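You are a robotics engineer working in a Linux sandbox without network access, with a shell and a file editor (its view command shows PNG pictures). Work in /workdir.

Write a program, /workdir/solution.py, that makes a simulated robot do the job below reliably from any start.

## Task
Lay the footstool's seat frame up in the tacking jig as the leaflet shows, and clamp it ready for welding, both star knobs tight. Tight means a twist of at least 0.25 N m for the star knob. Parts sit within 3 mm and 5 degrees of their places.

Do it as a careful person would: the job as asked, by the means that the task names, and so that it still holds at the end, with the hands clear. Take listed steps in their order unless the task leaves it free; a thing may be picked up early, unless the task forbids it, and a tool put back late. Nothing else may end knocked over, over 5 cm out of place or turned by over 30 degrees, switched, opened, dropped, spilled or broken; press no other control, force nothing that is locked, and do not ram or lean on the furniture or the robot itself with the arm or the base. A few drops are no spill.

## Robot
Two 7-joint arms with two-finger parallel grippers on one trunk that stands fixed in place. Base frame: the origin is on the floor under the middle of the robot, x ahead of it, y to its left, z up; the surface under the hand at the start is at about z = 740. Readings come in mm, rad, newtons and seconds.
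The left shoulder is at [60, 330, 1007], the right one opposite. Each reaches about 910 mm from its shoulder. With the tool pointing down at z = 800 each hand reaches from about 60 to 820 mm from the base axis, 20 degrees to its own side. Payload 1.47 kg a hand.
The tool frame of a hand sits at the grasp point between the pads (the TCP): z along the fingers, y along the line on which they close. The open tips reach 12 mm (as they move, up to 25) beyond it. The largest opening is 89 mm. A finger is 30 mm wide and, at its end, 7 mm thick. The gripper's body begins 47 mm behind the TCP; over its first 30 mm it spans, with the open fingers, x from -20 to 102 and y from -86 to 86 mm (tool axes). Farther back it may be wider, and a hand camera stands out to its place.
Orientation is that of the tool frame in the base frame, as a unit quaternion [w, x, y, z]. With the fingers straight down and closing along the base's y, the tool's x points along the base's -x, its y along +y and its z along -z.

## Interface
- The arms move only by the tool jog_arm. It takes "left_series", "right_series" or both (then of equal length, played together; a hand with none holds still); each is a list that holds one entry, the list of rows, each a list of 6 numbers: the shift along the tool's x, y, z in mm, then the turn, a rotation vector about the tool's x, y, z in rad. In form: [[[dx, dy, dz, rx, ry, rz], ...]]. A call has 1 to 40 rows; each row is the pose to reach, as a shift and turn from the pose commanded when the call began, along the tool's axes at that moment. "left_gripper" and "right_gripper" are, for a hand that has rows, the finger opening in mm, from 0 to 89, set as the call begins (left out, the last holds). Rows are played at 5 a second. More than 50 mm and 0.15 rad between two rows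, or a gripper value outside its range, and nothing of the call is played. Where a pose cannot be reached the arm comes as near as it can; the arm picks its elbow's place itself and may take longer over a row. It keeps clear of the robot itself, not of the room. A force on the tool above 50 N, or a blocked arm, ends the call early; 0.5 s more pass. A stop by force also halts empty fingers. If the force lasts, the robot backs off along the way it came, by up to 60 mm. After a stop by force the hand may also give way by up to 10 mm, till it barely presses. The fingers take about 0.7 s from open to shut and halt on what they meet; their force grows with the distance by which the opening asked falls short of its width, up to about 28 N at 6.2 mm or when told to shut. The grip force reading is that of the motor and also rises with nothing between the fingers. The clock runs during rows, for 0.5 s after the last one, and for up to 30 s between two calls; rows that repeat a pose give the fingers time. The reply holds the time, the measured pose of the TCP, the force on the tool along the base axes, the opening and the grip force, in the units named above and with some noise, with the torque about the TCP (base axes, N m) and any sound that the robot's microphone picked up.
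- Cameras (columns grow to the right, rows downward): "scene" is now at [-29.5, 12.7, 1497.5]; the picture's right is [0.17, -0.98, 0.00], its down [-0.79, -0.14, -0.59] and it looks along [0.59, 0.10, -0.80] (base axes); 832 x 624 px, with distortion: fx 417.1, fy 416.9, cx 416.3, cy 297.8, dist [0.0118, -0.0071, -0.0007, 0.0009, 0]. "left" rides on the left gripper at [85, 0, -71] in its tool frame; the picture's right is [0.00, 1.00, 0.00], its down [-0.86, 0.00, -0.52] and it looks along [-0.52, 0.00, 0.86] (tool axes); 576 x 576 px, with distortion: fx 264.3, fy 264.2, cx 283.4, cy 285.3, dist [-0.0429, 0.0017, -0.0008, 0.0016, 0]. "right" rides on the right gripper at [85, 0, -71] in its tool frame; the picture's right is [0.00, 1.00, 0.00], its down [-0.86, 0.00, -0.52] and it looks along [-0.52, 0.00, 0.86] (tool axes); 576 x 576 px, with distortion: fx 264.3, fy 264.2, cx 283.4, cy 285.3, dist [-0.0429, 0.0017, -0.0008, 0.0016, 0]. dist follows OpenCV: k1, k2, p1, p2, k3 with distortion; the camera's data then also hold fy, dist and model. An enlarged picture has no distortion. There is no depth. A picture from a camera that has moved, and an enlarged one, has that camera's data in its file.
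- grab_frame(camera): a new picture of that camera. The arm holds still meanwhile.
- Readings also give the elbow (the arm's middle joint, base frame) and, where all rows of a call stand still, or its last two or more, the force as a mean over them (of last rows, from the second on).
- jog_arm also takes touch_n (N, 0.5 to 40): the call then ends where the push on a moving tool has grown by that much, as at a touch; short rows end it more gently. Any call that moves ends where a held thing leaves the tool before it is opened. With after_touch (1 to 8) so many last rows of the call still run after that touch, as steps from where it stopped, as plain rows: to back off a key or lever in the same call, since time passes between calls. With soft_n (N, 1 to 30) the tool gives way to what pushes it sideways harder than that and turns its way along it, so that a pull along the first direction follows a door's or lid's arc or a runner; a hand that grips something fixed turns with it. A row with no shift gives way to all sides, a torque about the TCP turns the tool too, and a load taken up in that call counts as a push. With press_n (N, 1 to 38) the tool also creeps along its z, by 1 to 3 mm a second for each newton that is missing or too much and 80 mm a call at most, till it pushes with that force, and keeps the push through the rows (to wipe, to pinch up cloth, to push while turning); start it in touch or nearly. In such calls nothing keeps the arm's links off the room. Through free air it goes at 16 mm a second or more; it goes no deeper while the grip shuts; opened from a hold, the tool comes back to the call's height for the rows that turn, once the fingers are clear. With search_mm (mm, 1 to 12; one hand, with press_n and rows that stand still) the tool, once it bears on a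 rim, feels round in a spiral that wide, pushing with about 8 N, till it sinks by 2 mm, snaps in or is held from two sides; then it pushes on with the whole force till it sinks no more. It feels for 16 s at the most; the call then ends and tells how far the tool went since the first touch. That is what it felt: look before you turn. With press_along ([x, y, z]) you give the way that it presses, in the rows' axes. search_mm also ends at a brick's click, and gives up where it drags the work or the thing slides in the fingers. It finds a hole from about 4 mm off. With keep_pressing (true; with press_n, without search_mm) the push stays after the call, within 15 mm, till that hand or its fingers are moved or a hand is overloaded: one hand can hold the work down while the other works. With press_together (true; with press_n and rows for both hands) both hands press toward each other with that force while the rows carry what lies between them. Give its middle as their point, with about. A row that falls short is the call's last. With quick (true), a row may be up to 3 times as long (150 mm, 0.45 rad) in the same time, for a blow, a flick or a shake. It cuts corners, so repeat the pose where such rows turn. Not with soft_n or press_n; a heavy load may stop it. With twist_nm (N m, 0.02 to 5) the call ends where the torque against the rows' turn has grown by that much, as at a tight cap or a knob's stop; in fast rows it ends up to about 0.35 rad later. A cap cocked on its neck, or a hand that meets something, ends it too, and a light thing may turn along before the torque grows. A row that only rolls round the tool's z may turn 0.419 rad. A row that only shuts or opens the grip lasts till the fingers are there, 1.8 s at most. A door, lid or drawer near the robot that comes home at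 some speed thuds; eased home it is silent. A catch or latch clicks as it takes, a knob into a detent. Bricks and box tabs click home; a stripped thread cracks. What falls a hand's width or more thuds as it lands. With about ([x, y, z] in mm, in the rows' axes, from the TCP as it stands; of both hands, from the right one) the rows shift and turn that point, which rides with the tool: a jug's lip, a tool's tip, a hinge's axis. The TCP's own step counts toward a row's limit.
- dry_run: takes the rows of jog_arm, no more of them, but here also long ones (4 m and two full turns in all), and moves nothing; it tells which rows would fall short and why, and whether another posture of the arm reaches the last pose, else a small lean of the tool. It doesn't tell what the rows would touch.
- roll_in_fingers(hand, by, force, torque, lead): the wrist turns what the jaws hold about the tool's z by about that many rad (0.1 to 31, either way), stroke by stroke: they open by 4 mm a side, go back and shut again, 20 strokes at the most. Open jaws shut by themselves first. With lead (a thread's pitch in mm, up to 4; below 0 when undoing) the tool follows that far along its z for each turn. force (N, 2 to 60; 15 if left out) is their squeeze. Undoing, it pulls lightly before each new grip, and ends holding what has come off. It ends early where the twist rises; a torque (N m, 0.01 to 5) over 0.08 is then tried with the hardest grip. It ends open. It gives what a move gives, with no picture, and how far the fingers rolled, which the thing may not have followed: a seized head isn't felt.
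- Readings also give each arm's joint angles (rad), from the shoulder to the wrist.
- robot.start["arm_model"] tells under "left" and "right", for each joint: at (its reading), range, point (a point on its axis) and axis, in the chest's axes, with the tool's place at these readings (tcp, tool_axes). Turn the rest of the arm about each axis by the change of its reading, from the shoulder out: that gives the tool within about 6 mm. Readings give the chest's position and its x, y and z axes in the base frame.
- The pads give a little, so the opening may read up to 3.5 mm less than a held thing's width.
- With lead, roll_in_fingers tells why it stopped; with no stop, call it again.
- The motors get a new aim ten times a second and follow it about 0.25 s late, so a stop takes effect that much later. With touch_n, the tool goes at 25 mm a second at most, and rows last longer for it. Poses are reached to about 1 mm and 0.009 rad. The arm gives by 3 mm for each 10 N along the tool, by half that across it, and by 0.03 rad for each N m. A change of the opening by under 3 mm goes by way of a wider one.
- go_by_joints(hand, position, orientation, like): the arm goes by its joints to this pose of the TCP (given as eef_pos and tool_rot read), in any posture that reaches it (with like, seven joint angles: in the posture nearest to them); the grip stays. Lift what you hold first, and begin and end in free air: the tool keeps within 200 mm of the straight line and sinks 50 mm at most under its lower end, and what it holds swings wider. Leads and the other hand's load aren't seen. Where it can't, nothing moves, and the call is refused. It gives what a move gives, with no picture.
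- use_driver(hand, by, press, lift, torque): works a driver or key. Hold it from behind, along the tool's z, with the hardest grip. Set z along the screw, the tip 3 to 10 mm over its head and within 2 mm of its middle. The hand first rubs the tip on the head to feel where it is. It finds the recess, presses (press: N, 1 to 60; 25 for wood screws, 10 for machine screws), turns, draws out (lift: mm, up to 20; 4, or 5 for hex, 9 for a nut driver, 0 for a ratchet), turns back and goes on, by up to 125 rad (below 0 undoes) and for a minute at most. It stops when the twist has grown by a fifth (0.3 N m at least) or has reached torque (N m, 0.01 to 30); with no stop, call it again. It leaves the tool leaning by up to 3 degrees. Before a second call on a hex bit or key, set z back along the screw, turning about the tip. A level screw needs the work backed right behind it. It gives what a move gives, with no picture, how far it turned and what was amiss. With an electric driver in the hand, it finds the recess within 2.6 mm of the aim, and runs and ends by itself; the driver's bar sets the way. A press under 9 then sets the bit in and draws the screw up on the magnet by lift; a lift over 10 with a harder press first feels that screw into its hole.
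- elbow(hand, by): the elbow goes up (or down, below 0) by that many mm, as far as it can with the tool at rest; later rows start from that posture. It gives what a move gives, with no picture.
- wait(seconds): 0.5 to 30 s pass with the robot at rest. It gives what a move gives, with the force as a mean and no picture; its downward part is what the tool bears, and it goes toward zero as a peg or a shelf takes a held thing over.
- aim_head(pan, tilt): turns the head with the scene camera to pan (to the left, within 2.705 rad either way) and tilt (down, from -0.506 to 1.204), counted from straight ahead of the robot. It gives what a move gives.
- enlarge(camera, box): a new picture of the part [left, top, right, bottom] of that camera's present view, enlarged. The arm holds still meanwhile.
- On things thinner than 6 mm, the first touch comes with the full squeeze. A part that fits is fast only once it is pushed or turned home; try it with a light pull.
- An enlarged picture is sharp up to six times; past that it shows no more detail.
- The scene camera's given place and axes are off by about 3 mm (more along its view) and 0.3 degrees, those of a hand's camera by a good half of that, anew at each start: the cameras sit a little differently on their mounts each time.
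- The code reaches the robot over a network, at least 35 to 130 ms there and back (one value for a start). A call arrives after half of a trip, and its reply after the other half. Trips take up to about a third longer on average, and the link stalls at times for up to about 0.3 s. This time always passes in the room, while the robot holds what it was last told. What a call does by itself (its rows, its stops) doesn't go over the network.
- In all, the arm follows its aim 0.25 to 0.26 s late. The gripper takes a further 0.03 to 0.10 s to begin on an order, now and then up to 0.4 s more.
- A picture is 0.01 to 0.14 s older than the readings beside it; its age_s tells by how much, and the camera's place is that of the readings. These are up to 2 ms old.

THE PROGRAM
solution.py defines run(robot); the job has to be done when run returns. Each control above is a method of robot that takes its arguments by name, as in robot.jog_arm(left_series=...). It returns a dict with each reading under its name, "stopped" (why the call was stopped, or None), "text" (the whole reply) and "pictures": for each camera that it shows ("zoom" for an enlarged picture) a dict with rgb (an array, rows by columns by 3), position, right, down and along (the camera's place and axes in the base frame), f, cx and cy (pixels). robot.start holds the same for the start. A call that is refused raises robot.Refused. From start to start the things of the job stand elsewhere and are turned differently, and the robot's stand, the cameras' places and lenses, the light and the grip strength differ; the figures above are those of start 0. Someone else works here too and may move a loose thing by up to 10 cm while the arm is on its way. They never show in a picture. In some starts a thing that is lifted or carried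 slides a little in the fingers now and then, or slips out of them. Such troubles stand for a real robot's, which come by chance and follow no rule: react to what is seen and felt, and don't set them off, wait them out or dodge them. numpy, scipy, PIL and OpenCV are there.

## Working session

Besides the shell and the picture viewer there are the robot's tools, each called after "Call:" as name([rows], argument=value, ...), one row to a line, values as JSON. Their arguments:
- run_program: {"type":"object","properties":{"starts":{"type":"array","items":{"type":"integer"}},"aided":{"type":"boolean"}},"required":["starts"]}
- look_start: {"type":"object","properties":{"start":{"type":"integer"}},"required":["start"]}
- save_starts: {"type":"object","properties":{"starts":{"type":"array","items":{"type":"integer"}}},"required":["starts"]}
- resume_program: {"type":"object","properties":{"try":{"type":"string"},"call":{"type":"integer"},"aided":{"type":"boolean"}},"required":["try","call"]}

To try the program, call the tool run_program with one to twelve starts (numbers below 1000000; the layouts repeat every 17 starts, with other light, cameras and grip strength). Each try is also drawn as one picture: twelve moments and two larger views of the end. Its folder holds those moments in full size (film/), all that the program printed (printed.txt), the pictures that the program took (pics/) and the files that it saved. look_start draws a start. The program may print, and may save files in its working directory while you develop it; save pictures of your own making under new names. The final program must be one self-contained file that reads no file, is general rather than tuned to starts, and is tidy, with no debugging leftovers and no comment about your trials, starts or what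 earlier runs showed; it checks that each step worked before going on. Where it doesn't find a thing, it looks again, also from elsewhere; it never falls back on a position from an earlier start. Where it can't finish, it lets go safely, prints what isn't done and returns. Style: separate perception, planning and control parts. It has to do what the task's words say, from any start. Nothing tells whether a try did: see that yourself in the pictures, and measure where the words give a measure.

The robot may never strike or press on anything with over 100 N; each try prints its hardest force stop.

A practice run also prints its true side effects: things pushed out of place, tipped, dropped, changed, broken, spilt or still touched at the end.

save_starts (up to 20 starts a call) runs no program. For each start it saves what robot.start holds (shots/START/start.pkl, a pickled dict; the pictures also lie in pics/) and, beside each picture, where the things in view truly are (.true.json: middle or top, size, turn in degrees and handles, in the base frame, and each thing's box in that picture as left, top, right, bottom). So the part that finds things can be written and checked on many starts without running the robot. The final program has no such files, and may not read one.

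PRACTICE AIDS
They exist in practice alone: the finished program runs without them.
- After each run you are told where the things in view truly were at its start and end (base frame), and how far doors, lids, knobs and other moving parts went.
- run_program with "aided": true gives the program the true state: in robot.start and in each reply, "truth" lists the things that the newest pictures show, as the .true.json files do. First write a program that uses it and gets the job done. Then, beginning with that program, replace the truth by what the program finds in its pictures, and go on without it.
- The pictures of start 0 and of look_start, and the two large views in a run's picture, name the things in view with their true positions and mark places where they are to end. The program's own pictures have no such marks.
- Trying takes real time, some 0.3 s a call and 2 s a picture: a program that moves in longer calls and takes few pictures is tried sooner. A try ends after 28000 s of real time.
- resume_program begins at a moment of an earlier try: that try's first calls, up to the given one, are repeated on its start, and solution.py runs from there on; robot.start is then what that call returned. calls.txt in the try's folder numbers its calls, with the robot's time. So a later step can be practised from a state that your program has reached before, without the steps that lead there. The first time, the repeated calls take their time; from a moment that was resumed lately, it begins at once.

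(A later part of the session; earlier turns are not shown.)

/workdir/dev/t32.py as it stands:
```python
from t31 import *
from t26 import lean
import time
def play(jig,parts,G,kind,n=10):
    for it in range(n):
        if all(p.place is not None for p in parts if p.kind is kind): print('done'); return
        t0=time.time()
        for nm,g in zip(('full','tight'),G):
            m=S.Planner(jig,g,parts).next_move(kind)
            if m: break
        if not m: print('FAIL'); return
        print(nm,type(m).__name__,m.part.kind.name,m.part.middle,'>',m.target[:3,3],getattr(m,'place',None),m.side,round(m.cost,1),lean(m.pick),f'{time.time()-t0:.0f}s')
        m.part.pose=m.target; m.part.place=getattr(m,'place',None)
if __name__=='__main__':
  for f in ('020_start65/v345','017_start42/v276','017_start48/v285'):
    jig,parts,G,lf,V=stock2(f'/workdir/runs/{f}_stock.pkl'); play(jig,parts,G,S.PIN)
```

```bash
cd /workdir && cat dev/src/70_job.py
```

```text
# =============================================================================
# The job
# =============================================================================

BOARD_VIEWS = (((-60, 400, -20), 0.0, 0.35), ((60, 380, -20), 1.3, 0.1), ((60, 330, -20), -1.5, 0.15))
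JIG_VIEWS = ((-2.4, 0.0), (-1.3, 0.55), (-0.3, 0.1), (0.0, 0.6), (1.3, 0.05))     # (yaw, tilt), left hand
HEAD_AIMS = ((0.0, 0.9), (0.5, 0.9), (-0.5, 0.9), (0.0, 0.6))                       # (pan, tilt)
# How high over its place a part first meets something.
ENTRY = {PIN: 8.0, LONG_TUBE: 36.0, SHORT_TUBE: 20.0, THIN_TUBE: 20.0, SOCKET: 20.0, BAR: 26.0, KNOB: 14.0}
# Shifts to try while a part catches there.
NUDGES = {PIN: np.vstack([0 * X, circle(2.5, count=6)]),
          SHORT_TUBE: np.array([-X, X]), THIN_TUBE: np.array([-X, X])}
THREAD_START = 7.5      # how high over its place a knob's thread takes
TIGHT = 0.45            # N m
MAX_SETBACKS = 20
MAX_STEPS = 80


def shortfall(parts):
    """How many of each kind are lacking among some parts."""
    return {kind: count for kind in LEAFLET_ORDER
            if (count := len(kind.places) - sum(part.kind is kind for part in parts)) > 0}


class Job:
    """Holds what is known about the bench and works through the leaflet."""

    def __init__(self, rig):
        self.rig = rig
        self.jig = None
        self.grounds = []       # the bench without the parts: with generous, and with scant outlines
        self.parts = []
        self.tight = set()      # the places of the knobs that are tight
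        self.carried = None     # the move whose part is in a hand
        self.suspect = None     # the part with which the last step went wrong
        self.setbacks = 0
        self.failures = []      # tool poses with which a step went wrong

    def goal(self, kind, place):
        return self.jig @ kind.places[place]

    def terrain(self, without=None, scant=True):
        return self.grounds[scant].with_parts([part for part in self.parts if part is not without])

    def plan(self, ask):
        """What a planner answers that keeps well clear of the clutter; else, one that goes nearer."""
        answers = (ask(Planner(self.jig, ground, self.parts, self.failures)) for ground in self.grounds)
        return next(filter(None, answers), None)

    # ---- getting about

    def go(self, arm, tool, grip=None, move=None):
        """Take a hand, with the part that it holds for a move, to a pose by a clear way."""
        cargo, opening = move.cargo if move else np.zeros((0, 3)), round(max(arm.opening, grip or 0))
        stations = self.plan(lambda planner: plan_route(arm.side, arm.aim, tool, opening, cargo,
                                                        planner.around(move and move.part)))
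        if stations is None:
            raise Trouble(f"there is no clear way for the {arm.side} hand")
        arm.travel(*stations, grip=grip)

    def park(self, *sides):
        for side in sides:
            arm, tool = self.rig.arms[side], parking_pose(side)
            if np.linalg.norm((arm.aim - tool)[:3, 3]) > 5:
                self.go(arm, tool)

    # ---- looking round

    def tour(self, side, close):
        """Wide views of one half of the board from a hand's camera; on request also close ones of the plate."""
        arm, sign, wide, near = self.rig.arms[side], SIDES[side], [], []
        plate = carry(self.jig, box_corners(-PLATE * (1.05, 0.95, 0), PLATE * (1.05, 0.95, 0)))
        veer = (0.0, 0.35, -0.35)[self.setbacks % 3]       # each new look is from somewhere else
        for target, yaw, tilt in BOARD_VIEWS:
            target = carry(self.jig, np.multiply(target, (1, sign, 1)))
            tool = overview_pose(side, target, (yaw + veer) * sign, tilt, 400)
            if tool is not None:
                arm.travel(tool, grip=MAX_OPENING)
                wide.append(self.rig.look(side))
        for index, (yaw, tilt) in enumerate(JIG_VIEWS):
            tool = overview_pose(side, self.jig[:3, 3], (yaw + veer) * sign, tilt, 320)
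            if tool is not None and (close or index in (0, 2)):
                arm.travel(tool)
                near += [self.rig.look(side, plate)] if close else []
                wide += [self.rig.look(side)] if index in (0, 2) else []
        arm.travel(parking_pose(side))
        near += [self.rig.look(side, plate)] if close else []
        return wide, near

    def ring_views(self, side):
        """Views of a ring from as near as a held part will be."""
        arm, sign, views = self.rig.arms[side], SIDES[side], []
        hole = carry(self.jig, HOLES[0] * (1, -sign, 1))
        for yaw in (0.3, -1.3):
            tools = viewing_poses(hole, sign * yaw + np.linspace(-0.4, 0.4, 5), (0.0, 0.2, 0.4), [165], (0.2,))
            costs = strain(side, tools) + crowding(side, tools, (MAX_OPENING,), self.terrain(scant=False))
            if np.isfinite(costs.min()):
                self.go(arm, tools[costs.argmin()])
                views.append(self.rig.look(side, hole + box_corners((-30, -30, 0), (30, 30, 0))))
        self.park(side)
        return views

    def half_views(self):
        return [self.rig.look("scene", carry(self.jig, box_corners((-270, -40 * sign, -26), (300, 570 * sign, 0))))
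                for sign in SIDES.values()]

    def set_up(self):
        """Find the jig, calibrate the cameras on it, and find the parts."""
        rig = self.rig
        for side, arm in rig.arms.items():
            arm.take_posture(parking_pose(side))
        if self.setbacks:
            rig.aim_head(*HEAD_AIMS[self.setbacks % len(HEAD_AIMS) - 1])
        self.jig, self.parts = find_jig(rig.look("scene")), []
        if self.jig is None:
            raise Trouble("the jig is not in sight")
        plate = carry(self.jig, box_corners(-PLATE * (1.05, 0.95, 0), PLATE * (1.05, 0.95, 0)))
        close, wide = [rig.look("scene", plate)], self.half_views()
        balance_colours(rig.cameras["scene"], close, self.jig)
        for side in SIDES:
            far, near = self.tour(side, close=True)
            balance_colours(rig.cameras[side], near, self.jig)
            fit_base_error(rig.cameras[side], far + near)
            wide, close = wide + far, close + near
        self.align(close)
        self.take_stock(wide)
        self.align(close + [view for side in SIDES for view in self.ring_views(side)])

    def align(self, views):
        for view in views:
            view.refresh()
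        result = calibrate(views, self.jig)
        if result is None or result[1] > 0.6:
            raise Trouble("the jig's rings could not be made out")
        self.jig = result[0]

    def take_stock(self, views):
        """Bring the list of parts and the map of the bench up to date."""
        for view in views:
            view.refresh()
        grid = work_area(self.jig, 1.0)
        fixtures = [bench := find_bench(views, self.jig)] + [carry(self.jig, solid) for solid in JIG_SOLIDS]
        bare = Terrain(grid, np.zeros(grid.shape, np.float32)).with_solids(fixtures)
        kept, doubtful = [], []
        for part in self.parts:
            around = bare.with_parts([other for other in self.parts if other is not part])
            if part.place is None:
                seen = relocate(part, views, around)
                kept += [seen] if seen.match > GOOD_MATCH and part is not self.suspect else []
            elif part.kind is KNOB:
                seen = locate_on_stud(replace(part, pose=self.goal(KNOB, part.place)), views, around)
                kept += [seen] if seen.match > 0.35 or part.place in self.tight else []
            elif self.is_seated(seen := locate_in_jig(part, self.without_rings(part, views), around)):
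                kept.append(part)
            elif seen.match > 0.1 and part is not self.suspect:
                doubtful.append(part)
        kept += find_parts(shortfall(kept), views, bare, work_area(self.jig, 2.5), kept,
                           FAIR_MATCH if self.parts else GOOD_MATCH)
        for part in kept:
            places = [place for place in range(len(part.kind.places)) if self.is_seated(replace(part, place=place))]
            if part.place is None and places:
                part.place, part.pose = places[0], self.goal(part.kind, places[0])
        for part in doubtful:
            if part.kind in shortfall(kept) and not any(overlap(part, other) for other in kept):
                kept.append(part)
        self.parts, self.suspect = kept, None
        clutter = find_clutter(views, self.jig, bench, self.parts)
        leaflets = find_leaflets(views, self.jig, self.parts, clutter)
        generous, scant = np.maximum(clutter, leaflets), np.where(leaflets > 0, leaflets, trimmed(clutter))
        self.grounds = [Terrain(grid, heights).with_solids(fixtures) for heights in (generous, scant)]

    def survey(self):
        self.park(*SIDES)
        self.take_stock(self.half_views() + [view for side in SIDES for view in self.tour(side, False)[0]])

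    def is_seated(self, seen):
        offset, angle = misplacement(seen, self.goal(seen.kind, seen.place))
        return seen.match > 0.35 and offset < 2.7 and angle < np.radians(4)

    def watch(self, part, *cameras):
        """Close views of a part; for a pin, without the rings that share its colour."""
        return self.without_rings(part, [self.rig.look_at(name, part) for name in cameras])

    def without_rings(self, part, views):
        rings = [carry(self.jig, hole + circle(RING_RADIUS + 1.5)) for hole in HOLES]
        return [view.ignoring(rings) for view in views] if part.kind is PIN else views

    # ---- handling one part

    def approach(self, arm, part, tool, opening):
        """Hover over a part and see where exactly it lies; returns the correction to its pose."""
        self.go(arm, shift(HOVER * Z) @ tool, opening)
        views, terrain = [], self.terrain(part)
        for cameras in ([arm.side], ["scene", *(side for side in SIDES if side != arm.side)]):
            views += self.watch(part, *cameras)
            seen = relocate(part, views, terrain)
            offset, angle = misplacement(seen, part.pose)
            if seen.match > 0.5 and offset < 3.5 and angle < 0.15:
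                correction, part.pose = seen.pose @ inverse(part.pose), seen.pose
                arm.trim(shift(HOVER * Z) @ correction @ tool)
                return correction
        raise Trouble(f"a {part.kind.name} is not where it was")

    def drag(self, arm, slide):
        part = slide.part
        path = self.approach(arm, part, slide.pick, 0.0) @ slide.path
        if not arm.feel(shift(-3 * Z) @ path[0], 2.0, gently=10) or arm.pose[2, 3] > path[0, 2, 3] + 3:
            raise Trouble(f"the fingertips did not land on a {part.kind.name}")
        rows = [arm.aim] * 4 + [row for a, b in zip(path, path[1:]) for row in glide(arm.side, a, b, 4.0)]
        arm.press(rows, 12.0 if part.kind.is_rod else 5.0)
        arm.travel(shift(4 * Z) @ arm.aim, step=2.0)
        arm.travel(shift(HOVER * Z) @ arm.aim, step=15.0)
        part.pose = slide.target
        self.survey()

    def grip(self, arm, move):
        """Close the fingers on a part."""
        kind = move.part.kind
        move.pick = self.approach(arm, move.part, move.pick, move.opening) @ move.pick
        if arm.feel(move.pick, 3.0) and arm.pose[2, 3] > move.pick[2, 3] + 1.5:
            raise Trouble(f"the fingers touched something on the way to a {kind.name}")
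        arm.set_grip(0.0)
        if not arm.holds(move.width):
            raise Trouble(f"the fingers missed a {kind.name}")

    def lift(self, arm, move):
        self.carried, move.part.place = move, None
        error = inverse(arm.pose) @ move.pick      # the jaws take out what lies across them
        move.held = shift(error[:3, 3] * (X + Z)) @ turn(rotation_vector(error) * Y) @ move.held
        arm.travel(*plan_lift(arm.side, move.pick, round(move.width), move.cargo,
                              self.terrain(move.part, scant=False)), step=15.0)

    def check_hold(self, arm, move):
        """The pose in which the part now sits in the fingers; None if it can't be made out."""
        kind = move.part.kind
        if not arm.holds(move.width):
            raise Trouble(f"a {kind.name} slipped in the fingers")
        guess = Part(kind, arm.pose @ move.held)
        views = self.watch(guess, *SIDES, *["scene"] * kind.is_rod)
        seen = locate_in_hand(guess, arm.pose, views, self.terrain(move.part))
        return inverse(arm.pose) @ seen.pose if seen.match > 0.15 else None

    def adapt(self, move, held):
        """Fit a move to the hold that was seen; returns whether a way was found."""
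        offset, angle = misplacement(Part(move.part.kind, held), move.held)
        onward = replace(move, held=held)
        if offset > 3.0 or angle > 0.05:
            onward = self.plan(lambda planner: planner.carry_on(onward))
        if onward:
            move.held, move.target, move.place = held, onward.target, onward.place
        return bool(onward)

    def set_down(self, arm, move):
        """Lower the held part till it rests on the board."""
        arm.travel(shift(HOVER / 2 * Z) @ move.release, step=15.0)
        arm.feel(shift(-4 * Z) @ move.release, 3.0, gently=12)
        if arm.pose[2, 3] > move.release[2, 3] + 8:
            raise Trouble(f"something lies where a {move.part.kind.name} was to be set down")

    def put_in(self, arm, move):
        """Lower the held part into its place, a knob as far as it goes unturned; returns whether it went in."""
        kind = move.part.kind
        seat = shift((kind is KNOB) * THREAD_START * Z) @ move.release
        nudges = NUDGES.get(kind, np.zeros((0, 3))) @ self.jig[:3, :3].T
        start = shift((ENTRY[kind] + 6) * Z) @ move.release
        arm.travel(shift((arm.aim - start)[2, 3] * Z) @ start, step=15.0)
        if not arm.feel(start, 3.0):
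            arm.trim(start)
            if kind is PIN:     # it would swivel in the fingers if it were rubbed over the plate
                went_in = arm.peck(seat, 3.5, 8.0, nudges)
            else:
                arm.peck(seat, 12.0, 4.0, nudges)
                went_in = arm.push_home(seat)
            if went_in:
                return True
        arm.travel(shift((start[2, 3] + 20 - arm.aim[2, 3]) * Z) @ arm.aim, step=15.0)
        return False

    def deliver(self, arm, move):
        """Take the held part to where it goes, by how it is seen to sit in the fingers."""
        for _ in range(5):
            self.go(arm, shift(HOVER * Z) @ (release := move.release), move=move)
            held = self.check_hold(arm, move)
            if not (held is not None and self.adapt(move, held)) and move.place is not None:
                break
            if np.any(np.abs(move.release - release) > (0.05, 0.05, 0.05, 4.0)):
                continue
            if move.place is None:
                return self.set_down(arm, move)
            if self.put_in(arm, move):
                return
        raise Trouble(f"a {move.part.kind.name} would not go into its place")

    def tighten(self, arm, move):
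        """Run the knob down its stud till the twist rises."""
        left = 2 * np.pi * (THREAD_START / THREAD_PITCH + 5)
        while left > 1:
            rolled, met = arm.screw(min(left, 31.0), TIGHT)
            left -= max(rolled, 3.0)
            if met:
                self.tight.add(move.place)
                return
        raise Trouble("a star knob does not come tight")

    def let_go(self, arm, move):
        if arm.opening < move.width + 2 * RELEASE_GAP:
            arm.set_grip(move.width + 2 * RELEASE_GAP)
        self.carried = None
        arm.travel(shift(HOVER * Z) @ arm.aim, step=15.0)

    def carry_out(self, move):
        arm, part = self.rig.arms[move.side], move.part
        self.park(*(side for side in SIDES if side != move.side))
        if isinstance(move, Slide):
            return self.drag(arm, move)
        self.grip(arm, move)
        if not (part.kind is KNOB and part.place is not None):      # a knob on its stud stays there
            self.lift(arm, move)
            self.deliver(arm, move)
        part.place = move.place
        part.pose = move.target if move.place is None else self.goal(part.kind, move.place)
        if part.kind is KNOB and move.place is not None:
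            self.carried = None
            self.tighten(arm, move)
        self.let_go(arm, move)
        views = self.watch(part, *SIDES)
        if move.place is None:
            part.pose = relocate(part, views, self.terrain(part)).pose
        elif not self.is_seated(locate_in_jig(part, views, self.terrain(part))):
            raise Trouble(f"a {part.kind.name} does not seem to sit in its place")

    def back_off(self):
        """Put a held part back where it came from, and lift the hands clear."""
        move, self.carried = self.carried, None
        if move and (arm := self.rig.arms[move.side]).opening > 5:
            self.failures.append(move.release)
            with contextlib.suppress(Trouble):
                self.go(arm, shift(HOVER * Z) @ move.pick, move=move)
            with contextlib.suppress(Trouble):
                arm.feel(shift((move.pick[2, 3] - 2 - arm.aim[2, 3]) * Z) @ arm.aim, 3.0, gently=12)
            arm.set_grip(arm.opening + 2 * RELEASE_GAP + 1)
        for arm in self.rig.arms.values():
            if arm.pose[2, 3] < PLATE_Z + 100:
                if arm.reading("finger_force") > 10 and arm.opening > 2:
                    arm.set_grip(arm.opening + 8)
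                with contextlib.suppress(Trouble):
                    arm.travel(shift(HOVER * Z) @ arm.aim, step=15.0)

    # ---- the whole

    def missing(self):
        """The kinds of which not all are in place, in the leaflet's order."""
        return list(shortfall([part for part in self.parts if part.place is not None
                               and (part.kind is not KNOB or part.place in self.tight)]))

    def next_move(self):
        kind = self.missing()[0]
        slack = [part for part in self.parts if part.kind is kind is KNOB
                 and part.place is not None and part.place not in self.tight]
        move = self.plan(lambda planner: planner.move(slack[0], slack[0].pose, slack[0].place) if slack
                         else planner.next_move(kind))
        if move is None:
            raise Trouble(f"no {kind.name} can be brought to its place")
        return move

    def recover(self):
        self.back_off()
        self.survey()

    def work(self):
        """Take one step after the other; after a setback, look at everything anew."""
        look_round = self.set_up
        for _ in range(MAX_STEPS):
            move = None
            try:
                if look_round:
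                    look_round()
                    look_round = None
                if not self.missing():
                    return
                self.carry_out(move := self.next_move())
            except Trouble as trouble:
                if move:
                    self.failures.append(move.pick)
                    self.suspect = move.part
                self.setbacks += 1
                if self.setbacks > MAX_SETBACKS:
                    raise
                print(f"Looking again, as {trouble}.")
                look_round = look_round or self.recover
        raise Trouble("the work does not come to an end")


def run(robot):
    job = Job(Rig(robot))
    try:
        job.work()
        job.survey()
    except Trouble as trouble:
        print(f"Stopped, as {trouble}.")
        with contextlib.suppress(Trouble):
            job.back_off()
    if job.missing():
        print(f"Not done: {', '.join(kind.name + 's' for kind in job.missing())}.")
    else:
        print("The frame is laid up and clamped.")
```

```bash
cd /workdir && cat dev/src/00_head.py dev/src/10_models.py dev/src/25_terrain.py
```

```text
"""Lay the footstool's seat frame up in the tacking jig and clamp it.

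The leaflet's order is kept: stop pins, long tubes, short tubes, thin tubes,
leg sockets, clamp bars, star knobs.  The file has five parts: models (shapes
of the parts, the jig and the robot), perception, planning, control and the job.
Lengths are in mm, angles in rad; a pose is a 4 x 4 matrix in the base frame.
"""
import contextlib
import copy
import functools
import itertools
from dataclasses import dataclass, replace

import cv2
import numpy as np
from scipy.optimize import least_squares, linear_sum_assignment
from scipy.spatial import ConvexHull
from scipy.spatial.transform import Rotation

# =============================================================================
# Geometry
# =============================================================================

X, Y, Z = np.eye(3)


def unit(v):
    return v / np.maximum(np.linalg.norm(v, axis=-1, keepdims=True), 1e-9)


def wrap(angle):
    return (angle + np.pi) % (2 * np.pi) - np.pi


def shift(vector):
    """The pose (or stack of poses) that shifts by a vector."""
    vector = np.asarray(vector, float)
    pose = np.tile(np.eye(4), vector.shape[:-1] + (1, 1))
    pose[..., :3, 3] = vector
    return pose


def turn(vector):
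    """The pose (or stack of poses) that turns by a rotation vector."""
    vector = np.asarray(vector, float)
    pose = np.tile(np.eye(4), vector.shape[:-1] + (1, 1))
    matrices = Rotation.from_rotvec(vector.reshape(-1, 3)).as_matrix()
    pose[..., :3, :3] = matrices.reshape(vector.shape[:-1] + (3, 3))
    return pose


def spin(axis, angles):
    """Turns about one axis by one angle or by many."""
    return turn(np.multiply.outer(angles, axis))


def inverse(pose):
    return np.linalg.inv(pose)


def carry(pose, points):
    """Points given in the frame of a pose (or of each of a stack), in the outer frame."""
    moved = np.asarray(points, float) @ np.swapaxes(pose[..., :3, :3], -1, -2)
    return moved + (pose[..., None, :3, 3] if pose.ndim > 2 else pose[:3, 3])


def rotation_vector(pose):
    return Rotation.from_matrix(pose[..., :3, :3]).as_rotvec()


def heading(vector):
    return np.arctan2(vector[..., 1], vector[..., 0])


def angle_between(a, b):
    return np.arccos(np.clip(np.sum(unit(a) * unit(b), axis=-1), -1, 1))


def box_corners(low, high):
    return np.array(list(itertools.product(*zip(low, high))), float)


def circle(radius, z=0.0, count=24):
    angles = np.linspace(0, 2 * np.pi, count, endpoint=False)
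    return np.c_[radius * np.cos(angles), radius * np.sin(angles), np.full(count, z)]


def lathe(*profile, count=24):
    """The corners of a solid of revolution, from (radius, height) pairs."""
    return np.vstack([circle(radius, z, count) for radius, z in profile])


def skin(solids, spacing):
    """Points spread over the faces of convex solids."""
    points = list(solids)
    for corners in solids:
        for triangle in corners[ConvexHull(corners).simplices]:
            count = int(np.linalg.norm(triangle - np.roll(triangle, 1, 0), axis=1).max() * 2 / spacing) + 1
            a, b = np.triu_indices(count + 1)
            points.append(np.c_[a, b - a, count - b] @ triangle / count)
    points = np.vstack(points)
    return points[np.unique(np.round(points / spacing), axis=0, return_index=True)[1]]


def mirrored(x, y):
    return [(sx * x, sy * y) for sx in (-1, 1) for sy in (-1, 1)]


# =============================================================================
# Models
# =============================================================================
# The jig's frame lies in the middle of the plate's top, with y along its long side.

BENCH_Z = 740.0
BOARD_Z = 750.0
PLATE_Z = 766.0
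PLATE = np.array([115.0, 160.0, 16.0])      # half depth, half length, thickness
HOLES = np.array([(x, y, 0.0) for x, y in mirrored(97.5, 110)])
RING_RADIUS = 9.4
PEGS = mirrored(57, 107)
STUDS = [(0, -78), (0, 78)]
STUD_TOP = 46.0
STOP_HEIGHT = 10.0
LEAFLET_SLOPE = 1.9     # of a leaflet on its stand
STOPS = [(sorted((sx * x0, sx * x1)), sorted((sy * y0, sy * y1)))
         for x0, x1, y0, y1 in [(44, 60, 8, 16), (44, 60, 29, 37), (44, 60, 53, 61),
                                (57.5, 69.5, 62, 86), (68, 92, 140.5, 152.5),
                                (26, 44, 140.5, 152.5), (26, 40, 109, 119.5)]
         for sx, sy in mirrored(1, 1)]

# Solids are convex, and given by their corners.  The plate and a pin rack sit on one board.
PLATE_SOLID = box_corners(-PLATE, PLATE * (1, 1, 0))
STOP_SOLIDS = [box_corners((xs[0], ys[0], 0), (xs[1], ys[1], STOP_HEIGHT)) for xs, ys in STOPS]
BOARD_SOLID = box_corners((-200, -430, -26), (130, 430, -16))
RACK_SOLID = box_corners((-174, 371, -16), (4, 399, -4))
JIG_SOLIDS = [BOARD_SOLID, RACK_SOLID, PLATE_SOLID, *STOP_SOLIDS,
              *[lathe((10.4, 0), (10.4, 12), (7.5, 17)) + (x, y, 0) for x, y in PEGS],
              *[lathe((4, 0), (4, STUD_TOP), count=12) + (x, y, 0) for x, y in STUDS]]

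UPRIGHT, LYING, INVERTED = "upright", "lying", "inverted"
ATTITUDES = {UPRIGHT: np.eye(4), LYING: turn(np.pi / 2 * Y), INVERTED: turn(np.pi * X)}


@dataclass(frozen=True, eq=False)
class Kind:
    """A kind of part.  Its frame lies in its middle, z up as it sits in the jig, x along a rod."""
    name: str
    pieces: list        # (solid, colour); the first piece is the one to grip
    width: float        # across the jaws
    places: list        # its poses in the jig's frame
    repeats: int        # how often its shape repeats round z
    attitudes: tuple    # how it can come to rest
    reversible: bool    # whether it may go in upside down
    face: tuple = None  # (solid, colour) to look for, where the sides mirror what is round them

    @property
    def is_rod(self):
        return self.repeats == 2

    @property
    def looks(self):
        return [self.face] if self.face else self.pieces

    @property
    def corners(self):
        return np.vstack([solid for solid, _ in self.pieces])

    @property
    def half(self):
        return self.corners.max(0)


def rod(name, size, chamfer, colour, places, yaw=0.0, face=None):
    halves = np.array(size) / 2 - chamfer * np.array([Y, Z])
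    solid = np.unique(np.vstack([box_corners(-half, half) for half in halves]), axis=0)
    return Kind(name, [(solid, colour)], size[1],
                [shift(place) @ turn(yaw * Z) for place in places], 2, (UPRIGHT,), True, face)


def star(*profile):
    """A five-lobed solid of revolution, with a flank toward +x."""
    corners = lathe(*profile, count=40)
    corners[:, :2] -= 1.5 * np.cos(5 * heading(corners))[:, None] * unit(corners[:, :2])
    return corners


PIN = Kind("stop pin", [(lathe((7, -14), (7, 18.5), (4.75, 22)), "blue"),
                        (lathe((2.5, -22), (4, -19.5), (4, -14), count=16), "chrome")],
           14.0, [shift(hole + 14 * Z) for hole in HOLES], 24, (UPRIGHT, LYING), False)
LONG_TUBE = rod("long tube", (280, 20, 20), 1.4, "dark", [(-80, 0, 10), (80, 0, 10)], np.pi / 2)
SHORT_TUBE = rod("short tube", (139, 20, 20), 1.4, "dark", [(0, -130, 10), (0, 130, 10)])
THIN_TUBE = rod("thin tube", (139, 15, 15), 1.2, "steel", [(0, y, 7.5) for y in (-45, 0, 45)],
                face=(box_corners((-69.5, -6.7, 6.9), (69.5, 6.7, 7.1)), "steel"))
SOCKET = Kind("leg socket", [(lathe((12.5, -21), (12.5, 21)), "dark")],
              25.0, [shift((x, y, 21)) for x, y in mirrored(56.5, 106.5)], 24, (UPRIGHT, LYING), True)
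BAR = rod("clamp bar", (184, 20, 12), 0.0, "red", [(x, y, 26) for x, y in STUDS])
KNOB = Kind("star knob", [(star((16.5, -3), (18.5, -1), (18.5, 13), (16.5, 15)), "dark"),
                          (lathe((8.75, -15), (8.75, -3)), "brass")],
            37.8, [shift((x, y, 47)) for x, y in STUDS], 5, (UPRIGHT, LYING, INVERTED), False)
LEAFLET_ORDER = (PIN, LONG_TUBE, SHORT_TUBE, THIN_TUBE, SOCKET, BAR, KNOB)
THREAD_PITCH = 1.25


@dataclass(eq=False)
class Part:
    kind: Kind
    pose: np.ndarray
    match: float = 0.0      # how well the pictures bore it out, from 0 to 1
    place: int = None       # which of its kind's places it sits in

    @property
    def middle(self):
        return self.pose[:3, 3]

    @property
    def solids(self):
        return [carry(self.pose, solid) for solid, _ in self.kind.pieces]

    @property
    def attitude(self):
        if abs(self.pose[2, 2]) < 0.7:
            return LYING
        return UPRIGHT if self.pose[2, 2] > 0 or self.kind.reversible else INVERTED

    @property
    def resting_frame(self):
        """A frame in its middle with z upward, and with x along it if it lies."""
        if self.attitude != LYING:
            return self.pose if self.pose[2, 2] > 0 else self.pose @ ATTITUDES[INVERTED]
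        axis = self.pose[:3, 2]
        return shift(self.middle) @ turn(heading(axis) * Z) @ turn(-np.arcsin(axis[2]) * Y)


# The robot.  A tool pose with no lean and no yaw has its camera toward +x.
SIDES = {"left": 1, "right": -1}
SHOULDERS = {side: np.array([60.0, 330.0 * sign, 1007.0]) for side, sign in SIDES.items()}
DOWNWARD = np.diag([1.0, -1.0, -1.0, 1.0])
HAND_CAMERA = shift((85, 0, -71)) @ turn(-0.5434 * Y) @ turn(np.pi / 2 * Z)
MAX_OPENING = 89.0
PAD_HALF_WIDTH = 16.0


def tip_reach(opening):
    """How far the fingertips stand beyond the TCP; they swing on links."""
    return -28.4 + np.sqrt(53.6 ** 2 - (opening / 2 - 9.5) ** 2)


def finger_solids(opening):
    """Pad, bracket and links of both fingers as convex solids in the tool frame."""
    inner, tip = opening / 2, tip_reach(opening)

    def slab(half_width, *outline):
        return np.array([(x, inner + y, tip + z) for x in (-half_width, half_width)
                         for y, z in outline], float)

    finger = [slab(PAD_HALF_WIDTH, (0, 0), (6.5, 0), (6.5, -41), (0, -41)),
              slab(8.5, (6, -6), (12.5, -7), (12.5, -45), (6, -45)),
              slab(14, (2, -40), (15, -40), (15, -72), (2, -72)),
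              slab(9, (12, -44), (28, -56), (49, -68), (44, -85), (12, -72))]
    return finger + [solid * (1, -1, 1) for solid in finger]


HAND_SOLIDS = [
    np.vstack([box_corners((-21, -53, -46), (32, 53, -46)),
               box_corners((-38, -53, -150), (38, 53, -150))]),     # body
    lathe((55, -150), (55, -290), count=12),                        # flange and wrist
    box_corners((-58, -30, -122), (-30, 30, -82)),                  # box on its back
    np.array([(x, y, z) for y in (-14, 14)
              for x, z in ((73, -78), (95, -65), (111, -86), (87, -101))], float),   # camera
    np.array([(x, y, z) for y in (-7, 7)
              for x, z in ((30, -135), (30, -120), (85, -88), (85, -102))], float)]  # its stalk



# =============================================================================
# Perception: the lie of the land
# =============================================================================

class Terrain:
    """A map of heights over the bench in 1 mm cells; all below a height counts as solid."""

    def __init__(self, grid, heights):
        self.grid, self.heights = grid, heights
        self._widened = {0: heights}

    def with_solids(self, solids):
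        heights = self.heights.copy()
        for corners in solids:
            cells = self.grid.cells(corners)
            low = np.clip(cells.min(0).astype(int) - 1, 0, None)
            window = heights[low[0]:max(int(cells[:, 0].max()) + 2, 0),
                             low[1]:max(int(cells[:, 1].max()) + 2, 0)]
            if window.size:
                patch = Grid(self.grid.place(low), self.grid.place(low + window.shape - 1), self.grid.step)
                np.maximum(window, patch.footprint(corners) * np.float32(corners[:, 2].max()), out=window)
        return Terrain(self.grid, heights)

    def with_parts(self, parts):
        return self.with_solids([solid for part in parts for solid in part.solids])

    def at(self, points, margin=0):
        """The greatest height within a margin of each point."""
        if margin not in self._widened:
            coarse = 1 if margin < 8 else 3
            pooled = cv2.dilate(self.heights, np.ones((coarse, coarse), np.uint8))
            pooled = grow(pooled[coarse // 2::coarse, coarse // 2::coarse], margin / coarse)
            self._widened[margin] = np.pad(pooled.repeat(coarse, 0).repeat(coarse, 1), (0, 3), "edge")
        return self._look_up(self._widened[margin], points)

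    def brink(self, points):
        """How near points are to the bench's edge: 1 at it or beyond it, 0 well inside."""
        return ramp(self._look_up(self._inland, points), 140, 0)

    def _inland(self):
        return cv2.distanceTransform((self.heights > 0).astype(np.uint8), cv2.DIST_L2, 3)

    def _look_up(self, image, points):
        cells = np.clip(self.grid.cells(points) + 0.5, 0, np.subtract(self.grid.shape, 1)).astype(np.int32)
        return image[cells[..., 0], cells[..., 1]]

    def hides(self, points, eye):
        """Which points cannot be seen from an eye."""
        steps = np.array([4, 7, 11, 16, 22, 29, 37, 46, 56, 67, 79, 92])[:, None]
        rays = points[:, None] + unit(eye - points)[:, None] * steps
        return (rays[..., 2] < self.at(rays) - 0.5).any(1)


def work_area(jig, step):
    return Grid(jig[:3, 3] - (360, 660, 0), jig[:3, 3] + (400, 660, 0), step)


def find_bench(views, jig):
    """The bench's top as a thin solid: the rectangle round the green that all views agree on."""
    grid = work_area(jig, 2.0)
    green = (colour_slice(views, grid, BENCH_Z, "green") > 0.5).astype(np.uint8)
    green = cv2.morphologyEx(green, cv2.MORPH_OPEN, disc(3)) | grid.footprint(carry(jig, BOARD_SOLID))
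    labels = cv2.connectedComponents(grow(green, 4))[1]
    green &= labels == labels[tuple(grid.cells(jig[:3, 3]).astype(int))]
    corners = cv2.boxPoints(cv2.minAreaRect(grid.place(np.argwhere(green)).astype(np.float32)))
    return np.c_[corners, np.full(4, BENCH_Z)]


def strange_pixels(view, jig, bench, parts):
    """Masks of what a view shows that is neither bench, board nor floor, and of where it can tell."""
    board, *fixtures = (carry(jig, solid) for solid in JIG_SOLIDS)
    plain = (view.likeness("green") > 0.4) \
        | (view.likeness("wood") > 0.4) & (view.silhouette([board], 2) > 0) \
        | (view.likeness("white") < 0.5) & (view.silhouette([bench - (bench - bench.mean(0)) / 80]) == 0)
    known = view.silhouette(fixtures + [solid for part in parts for solid in part.solids],
                            2.5 * view.pixels_per_mm(jig[:3, 3]))
    telling = view.free * (1 - known)
    strange = cv2.morphologyEx((~plain).astype(np.uint8), cv2.MORPH_CLOSE, disc(2))
    return strange * telling, telling


def find_clutter(views, jig, bench, parts):
    """The heights of all else that stands on the bench, carved out of the room by the views."""
    grid = work_area(jig, 4.0)
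    masks = [strange_pixels(view, jig, bench, parts) for view in views]
    heights, stands = np.zeros(grid.shape, np.float32), np.zeros(grid.shape, np.uint8)
    for z in BENCH_Z + np.arange(16, 180, 12):
        strange, telling = (sum(view.level(mask[index], grid, z) for view, mask in zip(views, masks))
                            for index in (0, 1))
        filled = ((strange >= 0.8 * telling) & (strange >= 2)).astype(np.uint8)
        filled = cv2.morphologyEx(filled, cv2.MORPH_OPEN, disc(1))
        filled = cv2.morphologyEx(filled, cv2.MORPH_CLOSE, disc(4))
        heights[filled > 0] = z + 10
        stands |= filled * (z < BENCH_Z + 45)
    heights[heights > BENCH_Z + 175] = BENCH_Z + 400
    heights = grow(heights * stands * grid.footprint(bench), 1)
    fine = work_area(jig, 1.0)
    return cv2.resize(heights, None, fx=4, fy=4, interpolation=cv2.INTER_NEAREST)[
        2:fine.shape[0] + 2, 2:fine.shape[1] + 2]


def find_leaflets(views, jig, parts, clutter):
    """Truer heights for clutter that is a leaflet: it leans back from where the bare bench ends."""
    grid = work_area(jig, 1.0)
    paper, bare = ((colour_slice(views, grid, BENCH_Z, colour) > 0.3).astype(np.uint8)
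                   for colour in ("white", "green"))
    for part in parts:
        bare |= grid.footprint(carry(part.pose, part.kind.corners))
    paper = cv2.morphologyEx(paper * (clutter > 0), cv2.MORPH_OPEN, np.ones((5, 35), np.uint8))
    aprons = cv2.morphologyEx(bare, cv2.MORPH_CLOSE, disc(10)) \
        & cv2.dilate(paper, np.ones((55, 101), np.uint8), anchor=(50, 0))
    heights = banked(np.where(aprons, BENCH_Z, np.inf), LEAFLET_SLOPE)
    return np.where((heights < BENCH_Z + 220) & (clutter > 0), heights, 0).astype(np.float32)


def banked(heights, slope):
    """Heights cut down so that they rise away from the robot by no more than a slope."""
    rise = slope * np.arange(len(heights), dtype=np.float32)[:, None]
    return np.minimum.accumulate(heights - rise) + rise


def trimmed(clutter):
    """Clutter as small as it may well be: its outlines overstate it, most on the side of the cameras."""
    core = cv2.erode(clutter, disc(4))
    return np.minimum(core, banked(np.maximum(core - 45, BENCH_Z + 40), 2.5))
```

```bash
cd /workdir && cat dev/src/60_control.py; cat dev/t33.py dev/t31.py dev/t34.py dev/vload.py; ls runs | tail -40; du -sh runs
```

```text
# =============================================================================
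# Control
# =============================================================================

class Trouble(Exception):
    """A step did not go as planned."""


class Arm:
    """One arm: keeps track of its commanded pose and plays paths given in the base frame."""

    def __init__(self, rig, side):
        self.rig, self.side = rig, side
        self.aim = self.pose

    def reading(self, name):
        return self.rig.readings[f"{self.side}_{name}"]

    @property
    def pose(self):
        w, x, y, z = self.reading("tool_rot")
        return shift(self.reading("eef_pos")) @ turn(Rotation.from_quat((x, y, z, w)).as_rotvec())

    @property
    def opening(self):
        return self.reading("gripper_width")

    def holds(self, width):
        return -4.5 < self.opening - width < 2.5

    def rows(self, path):
        steps = inverse(self.aim) @ np.asarray(path)
        return np.c_[steps[:, :3, 3], rotation_vector(steps)]

    def play(self, path, grip=None, **options):
        """Go through tool poses; returns why the arm stopped early, or None."""
        path = list(path)
        while path:
            rows = self.rows(path[:40])
            too_far = np.flatnonzero(np.linalg.norm(rows[:, 3:], axis=1) > 2.8)
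            count = too_far[0] if len(too_far) else len(rows)
            order = {f"{self.side}_series": [rows[:count].tolist()], **options}
            if grip is not None:
                order[f"{self.side}_gripper"] = float(grip)
            reply = self.rig.call("jog_arm", **order)
            if reply["stopped"] or any("out of reach" in key for key in reply):
                self.aim = self.pose
                return reply["stopped"] or "out of reach"
            self.aim, path = path[count - 1], path[count:]
        return None

    def travel(self, *stations, grip=None, step=45.0):
        """Move through free air by way of stations, with a short rest at each."""
        path, here = [], self.aim
        for station in stations:
            path += [*glide(self.side, here, station, step), station]
            here = station
        stopped = self.play(path, grip)
        if stopped:
            raise Trouble(f"the {self.side} arm was stopped: {stopped}")

    def trim(self, tool):
        """Come to a nearby pose as exactly as the motors allow."""
        for _ in range(3):
            if (np.abs((self.pose - tool)[:3, 3]).max() < 0.6
                    and np.abs(rotation_vector(inverse(self.pose) @ tool)).max() < 0.007):
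                break
            self.aim = self.pose
            self.travel(tool, step=15.0)
        self.aim = tool

    def feel(self, tool, force, gently=0.0):
        """Go straight to a pose, the last stretch slowly; returns whether a touch ended it sooner."""
        start = self.aim
        length = max(np.linalg.norm((tool - start)[:3, 3]), 1e-3)
        slow = min(gently, length)
        marks = np.r_[np.linspace(0, length - slow, int(np.ceil((length - slow) / 5)) + 1)[1:],
                      np.linspace(length - slow, length, int(np.ceil(slow / 1.5)) + 1)[1:], length]
        path = shift(np.outer(marks / length - 1, (tool - start)[:3, 3])) @ tool
        stopped = self.play(path, touch_n=force)
        if stopped and "as much as was asked" not in stopped:
            raise Trouble(f"the {self.side} arm was stopped: {stopped}")
        return bool(stopped)

        self.play([self.aim] * 2, opening)

    def sink(self, height, force):
        """Go slowly straight down to a height, unless the push grows by some force first."""
        return self.feel(shift((height - self.aim[2, 3]) * Z) @ self.aim, force, np.inf)

    def press(self, path, force, **options):
        """Go through tool poses while pushing straight down."""
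        stopped = self.play(path, press_n=force, press_along=(self.aim[:3, :3].T @ -Z).tolist(), **options)
        self.aim = self.pose
        return stopped

    def height_over(self, tool):
        return self.pose[2, 3] - tool[2, 3]

    def peck(self, seat, rim, force, nudges):
        """Lower a held part; while it catches higher over its seat than a rim, try anew with a small shift."""
        self.sink(seat[2, 3] - 1.5, force)
        for nudge in nudges:
            if self.height_over(seat) > rim:
                self.trim(shift(nudge + (self.height_over(seat) + 3) * Z) @ seat)
                self.sink(seat[2, 3] - 1.5, force)
        return self.height_over(seat) <= rim

    def push_home(self, seat):
        """Push a held part down to its seat, feeling round if it catches; returns whether it got there."""
        searched = False
        for _ in range(2):
            if self.height_over(seat) > 0.7:
                self.sink(seat[2, 3] - 1.5, 9.0)
            if self.height_over(seat) > 2.0:
                self.press([self.aim] * 3, 10.0, search_mm=3.0)
                searched = True
        if searched and self.height_over(seat) <= 2.0:
            self.feel(shift((self.aim - seat)[2, 3] * Z) @ seat, 3.0, np.inf)
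        return self.height_over(seat) <= 2.0

    def screw(self, angle, torque):
        """Roll the knob between the jaws along its thread; returns how far, and whether the torque was met."""
        reply = self.rig.call("roll_in_fingers", hand=self.side, by=angle, force=25.0,
                              torque=torque, lead=THREAD_PITCH * np.sign(angle))
        self.aim = self.pose
        return abs(reply["fingers rolled"]), "torque asked for" in (reply["stopped"] or "")

    def take_posture(self, tool):
        """Go to a pose by the joints, into the posture with the elbow up."""
        x, y, z, w = Rotation.from_matrix(tool[:3, :3]).as_quat().tolist()
        self.rig.call("go_by_joints", hand=self.side, position=tool[:3, 3].tolist(),
                      orientation=[w, x, y, z], like=solve_arm(self.side, tool[None])[0][0].tolist())
        self.aim = tool if np.linalg.norm((self.pose - tool)[:3, 3]) < 2 else self.pose

    def solids(self):
        """Convex solids round the whole arm as it stands."""
        model = self.rig.robot.start["arm_model"][self.side]
        pose, joints = shift(self.rig.readings["chest position"]), []
        for point, axis, angle, zero in zip(model["point"], model["axis"],
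                                            self.reading("joint angles"), model["at"]):
            joints.append(carry(pose, point))
            pose = pose @ shift(point) @ turn(unit(np.array(axis)) * (angle - zero)) \
                @ shift(-np.array(point))
        ball = lathe((45, -66), (80, -25), (80, 25), (45, 66), count=10)
        links = [np.vstack([ball + a, ball + b]) for a, b in zip(joints, joints[1:6])]
        links.append(1.6 * ball + joints[1])
        return links + [carry(self.pose, solid) for solid in HAND_SOLIDS + finger_solids(self.opening)]


class Rig:
    """The robot: its latest readings, its two arms and its three cameras."""

    def __init__(self, robot):
        self.robot = robot
        self.readings = dict(robot.start)
        self.arms = {side: Arm(self, side) for side in SIDES}
        self.cameras = {name: Camera() for name in ("scene", *SIDES)}
        self.lenses = {name: View(picture, self.cameras[name])
                       for name, picture in robot.start["pictures"].items()}

    def call(self, control, **order):
        try:
            reply = getattr(self.robot, control)(**order)
        except self.robot.Refused as refusal:
            raise Trouble(f"{control} was refused: {refusal}") from None
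        self.readings.update(reply)
        return reply

    def aim_head(self, pan, tilt):
        self.call("aim_head", pan=pan, tilt=tilt)
        picture = self.call("grab_frame", camera="scene")["pictures"]["scene"]
        self.lenses["scene"] = View(picture, self.cameras["scene"])

    def look(self, name, points=None):
        """An enlarged view of some points from one camera; without points, a wide one."""
        lens = self.lenses[name]
        if name in self.arms:
            lens.given = self.arms[name].pose @ HAND_CAMERA
        lens.refresh()
        low, high = np.zeros(2), lens.size.astype(float)
        if points is not None:
            pixels = np.clip(lens.project(points), 0, lens.size)
            low, high = pixels.min(0), pixels.max(0)
        elif name in self.arms:
            low, high = lens.size * (0.08, 0), lens.size * (0.92, 0.84)
        size = lens.size * np.clip(((high - low) / lens.size).max(), 1 / 6, 1)
        corner = np.clip((low + high - size) / 2, 0, lens.size - size)
        box = np.r_[corner, corner + size].round().astype(int).tolist()
        picture = self.call("enlarge", camera=name, box=box)["pictures"]["zoom"]
        blockers = []
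        for side, arm in self.arms.items():
            solids = arm.solids()
            if side == name:
                solids = [carry(arm.pose, solid)
                          for solid in HAND_SOLIDS[:1] + finger_solids(arm.opening)]
            blockers += solids
        return View(picture, self.cameras[name], self.arms[name].pose if name in self.arms else None,
                    blockers)

    def look_at(self, name, part, margin=14.0):
        half = part.kind.half + margin
        return self.look(name, carry(part.pose, box_corners(-half, half)))
from t32 import *
for n in ('048','224','250'):
    d=vload(f'/workdir/runs/021_start66/v{n}_stock.pkl'); V=d['views']; jig=d['jig']
    bench=S.find_bench(V,jig); g=S.work_area(jig,1.0)
    ter=S.Terrain(g,np.zeros(g.shape,np.float32)).with_solids([bench]+[S.carry(jig,x) for x in S.JIG_SOLIDS])
    p=S.Part(S.SHORT_TUBE,S.shift((316,395,750))@S.turn(np.radians(-88)*S.Z))
    q=S.settle(p,V,ter); print(n,q.match,q.middle,bench[:,:2].round().tolist())
    print([(round(S.fit_part(q,[v],(.01,)*3+(1e-4,)*3,(1.5,),np.eye(4),ter).match,2)) for v in V])
    for z in (740,750):
      ground=ter.at(S.work_area(jig,2.5).points(0.)); borne=(np.abs(ground-z)<3).astype(np.uint8); al=S.grow(borne,8/2.5)*(ground<z+11)
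      print(z,[(x[0].middle.round().tolist(),round(S.settle(x[0],V,ter).match,2)) for x in S.guess_parts(S.SHORT_TUBE,'upright',V,S.work_area(jig,2.5),z,al,5)])
    if n=='048': crops(V,q.middle,110,'/tmp/a.png',[],400,4)
from t25 import *
import glob
def stock2(path):
    d=vload(path); jig=d['jig']; V=d['views']; P=d['parts']
    bench=S.find_bench(V,jig); fix=[bench]+[S.carry(jig,x) for x in S.JIG_SOLIDS]
    cl=S.find_clutter(V,jig,bench,P); lf=S.find_leaflets(V,jig,P,cl)
    return jig,P,[S.Terrain(S.work_area(jig,1.0),h).with_solids(fix) for h in (np.maximum(cl,lf),np.where(lf>0,lf,S.trimmed(cl)))],lf,V
def one(f):
    jig,parts,G,ap,V=stock2(f)
    a=cv2.applyColorMap(np.clip((G[1].with_parts(parts).heights-730)*1.1,0,255).astype(np.uint8),cv2.COLORMAP_TURBO)[::-1,::-1].copy()
    e=cv2.Canny((G[0].heights>770).astype(np.uint8)*255,10,20)[::-1,::-1]; a[e>0]=255
    a=cv2.resize(a[:400,:1100],None,fx=.36,fy=.36,interpolation=cv2.INTER_AREA); cv2.putText(a,f[-22:-10],(3,14),0,.5,(255,255,255),1); return a
if __name__=='__main__':
  from multiprocessing import Pool
  F=[]
  for d in sorted(glob.glob('/workdir/runs/017_*')+glob.glob('/workdir/runs/020_*')):
    s=sorted(glob.glob(d+'/*stock.pkl')); F.append(s[min(1,len(s)-1)])
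  ims=Pool(4).map(one,F)
  while len(ims)%4: ims.append(ims[0]*0)
  cv2.imwrite('/tmp/a.png',np.vstack([np.hstack(ims[i:i+4]) for i in range(0,len(ims),4)]))
from vload import *
import glob
from multiprocessing import Pool
def one(f):
    d=vload(f); V=d['views']; jig=d['jig']; P=d['parts']; out=[]
    g=S.work_area(jig,1.0); bare=S.Terrain(g,np.zeros(g.shape,np.float32)).with_solids([S.find_bench(V,jig)]+[S.carry(jig,x) for x in S.JIG_SOLIDS])
    rings=[S.carry(jig,h+S.circle(S.RING_RADIUS+1.5)) for h in S.HOLES]; VP=[v.ignoring(rings) for v in V]
    for k in S.LEAFLET_ORDER[:-1]:
        for i,pl in enumerate(k.places):
            p=[q for q in P if q.kind is k and q.place==i]; there=bool(p); p=p[0] if p else S.Part(k,jig@pl,1,i)
            s=S.locate_in_jig(p,VP if k is S.PIN else V,bare.with_parts([q for q in P if q is not p]))
            out.append((k.name,there,s.match,*(s.middle-(jig@pl)[:3,3]),np.degrees(S.misplacement(s,jig@pl)[1]),f[14:30],i))
    return out
if __name__=='__main__':
    F=sorted(glob.glob('/workdir/runs/02[01]_*/*stock.pkl')); F=[f for f in F if '_start66' not in f and 'v04' not in f]
    R=sum(Pool(2).map(one,F),[]); pickle.dump(R,open('/tmp/seat.pkl','wb'))
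    for k in S.LEAFLET_ORDER[:-1]:
        for t in (True,False):
            r=[x for x in R if x[0]==k.name and x[1]==t]; a=np.array([x[2:7] for x in r])
            ok=(a[:,0]>.35)&(np.linalg.norm(a[:,1:4],axis=1)<2.7)&(a[:,4]<4)
            print(k.name,t,len(r),'m',np.percentile(a[:,0],[0,2,50,98,100]).round(2),'seated',ok.sum())
            if t:
                for x,o in zip(r,ok):
                    if not o: print('    ',np.round(x[2:7],1),x[7:])
from dbg import *
import pickle,cv2,numpy as np
K={k.name:k for k in S.LEAFLET_ORDER}
def vload(path):
    d=pickle.load(open(path,'rb')); cams={}
    for n,c in d['cams'].items():
        cams[n]=S.Camera(); cams[n].__dict__.update(c)
    vs=[]
    for p in d['views']:
        p=dict(p); p['rgb']=cv2.imdecode(p['rgb'],1); v=S.View(p,cams[p['name']],p['tool'],p['blockers']); v.name=p['name']; vs.append(v)
    d['views']=vs; d['parts']=[S.Part(K[n],p,1.0,pl) for n,p,pl in d['parts']]
    return d
def crops(views,pt,r,out,parts=(),size=320,cols=4):
    ims=[]
    for v in views:
        c=v.project(np.asarray(pt,float)); sc=v.pixels_per_mm(np.asarray(pt,float))
        if (c<0).any() or (c>v.size).any(): continue
        w=2*r*sc; k=size/w; o=c-w/2
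        im=cv2.warpAffine(np.clip(v.colour*1.3,0,255).astype(np.uint8),np.array([[k,0,-k*o[0]],[0,k,-k*o[1]]]),(size,size),flags=cv2.INTER_CUBIC)
        for p in parts:
            for q in (v.project(S.outline(v,p,2.0)[0])-o)*k: cv2.circle(im,tuple(np.round(q).astype(int)),0,(0,255,0),-1)
        cv2.putText(im,f'{v.name} {sc:.1f}',(3,14),0,.5,(255,255,0),1); ims.append(im)
    while len(ims)%cols: ims.append(np.zeros_like(ims[0]))
    cv2.imwrite(out,np.vstack([np.hstack(ims[i:i+cols]) for i in range(0,len(ims),cols)])[...,::-1])
014_start25
014_start30
015_start4
016_start13
017_start35
017_start36
017_start37
017_start38
017_start42
017_start44
017_start47
017_start48
018_start14
018_start6
019_start14
019_start6
020_start42
020_start48
020_start52
020_start54
020_start55
020_start57
020_start59
020_start60
020_start61
020_start63
020_start64
020_start65
021_start66
021_start67
021_start68
021_start69
021_start70
021_start71
021_start73
021_start74
021_start75
021_start76
021_start77
021_start79
2.9G	runs
```

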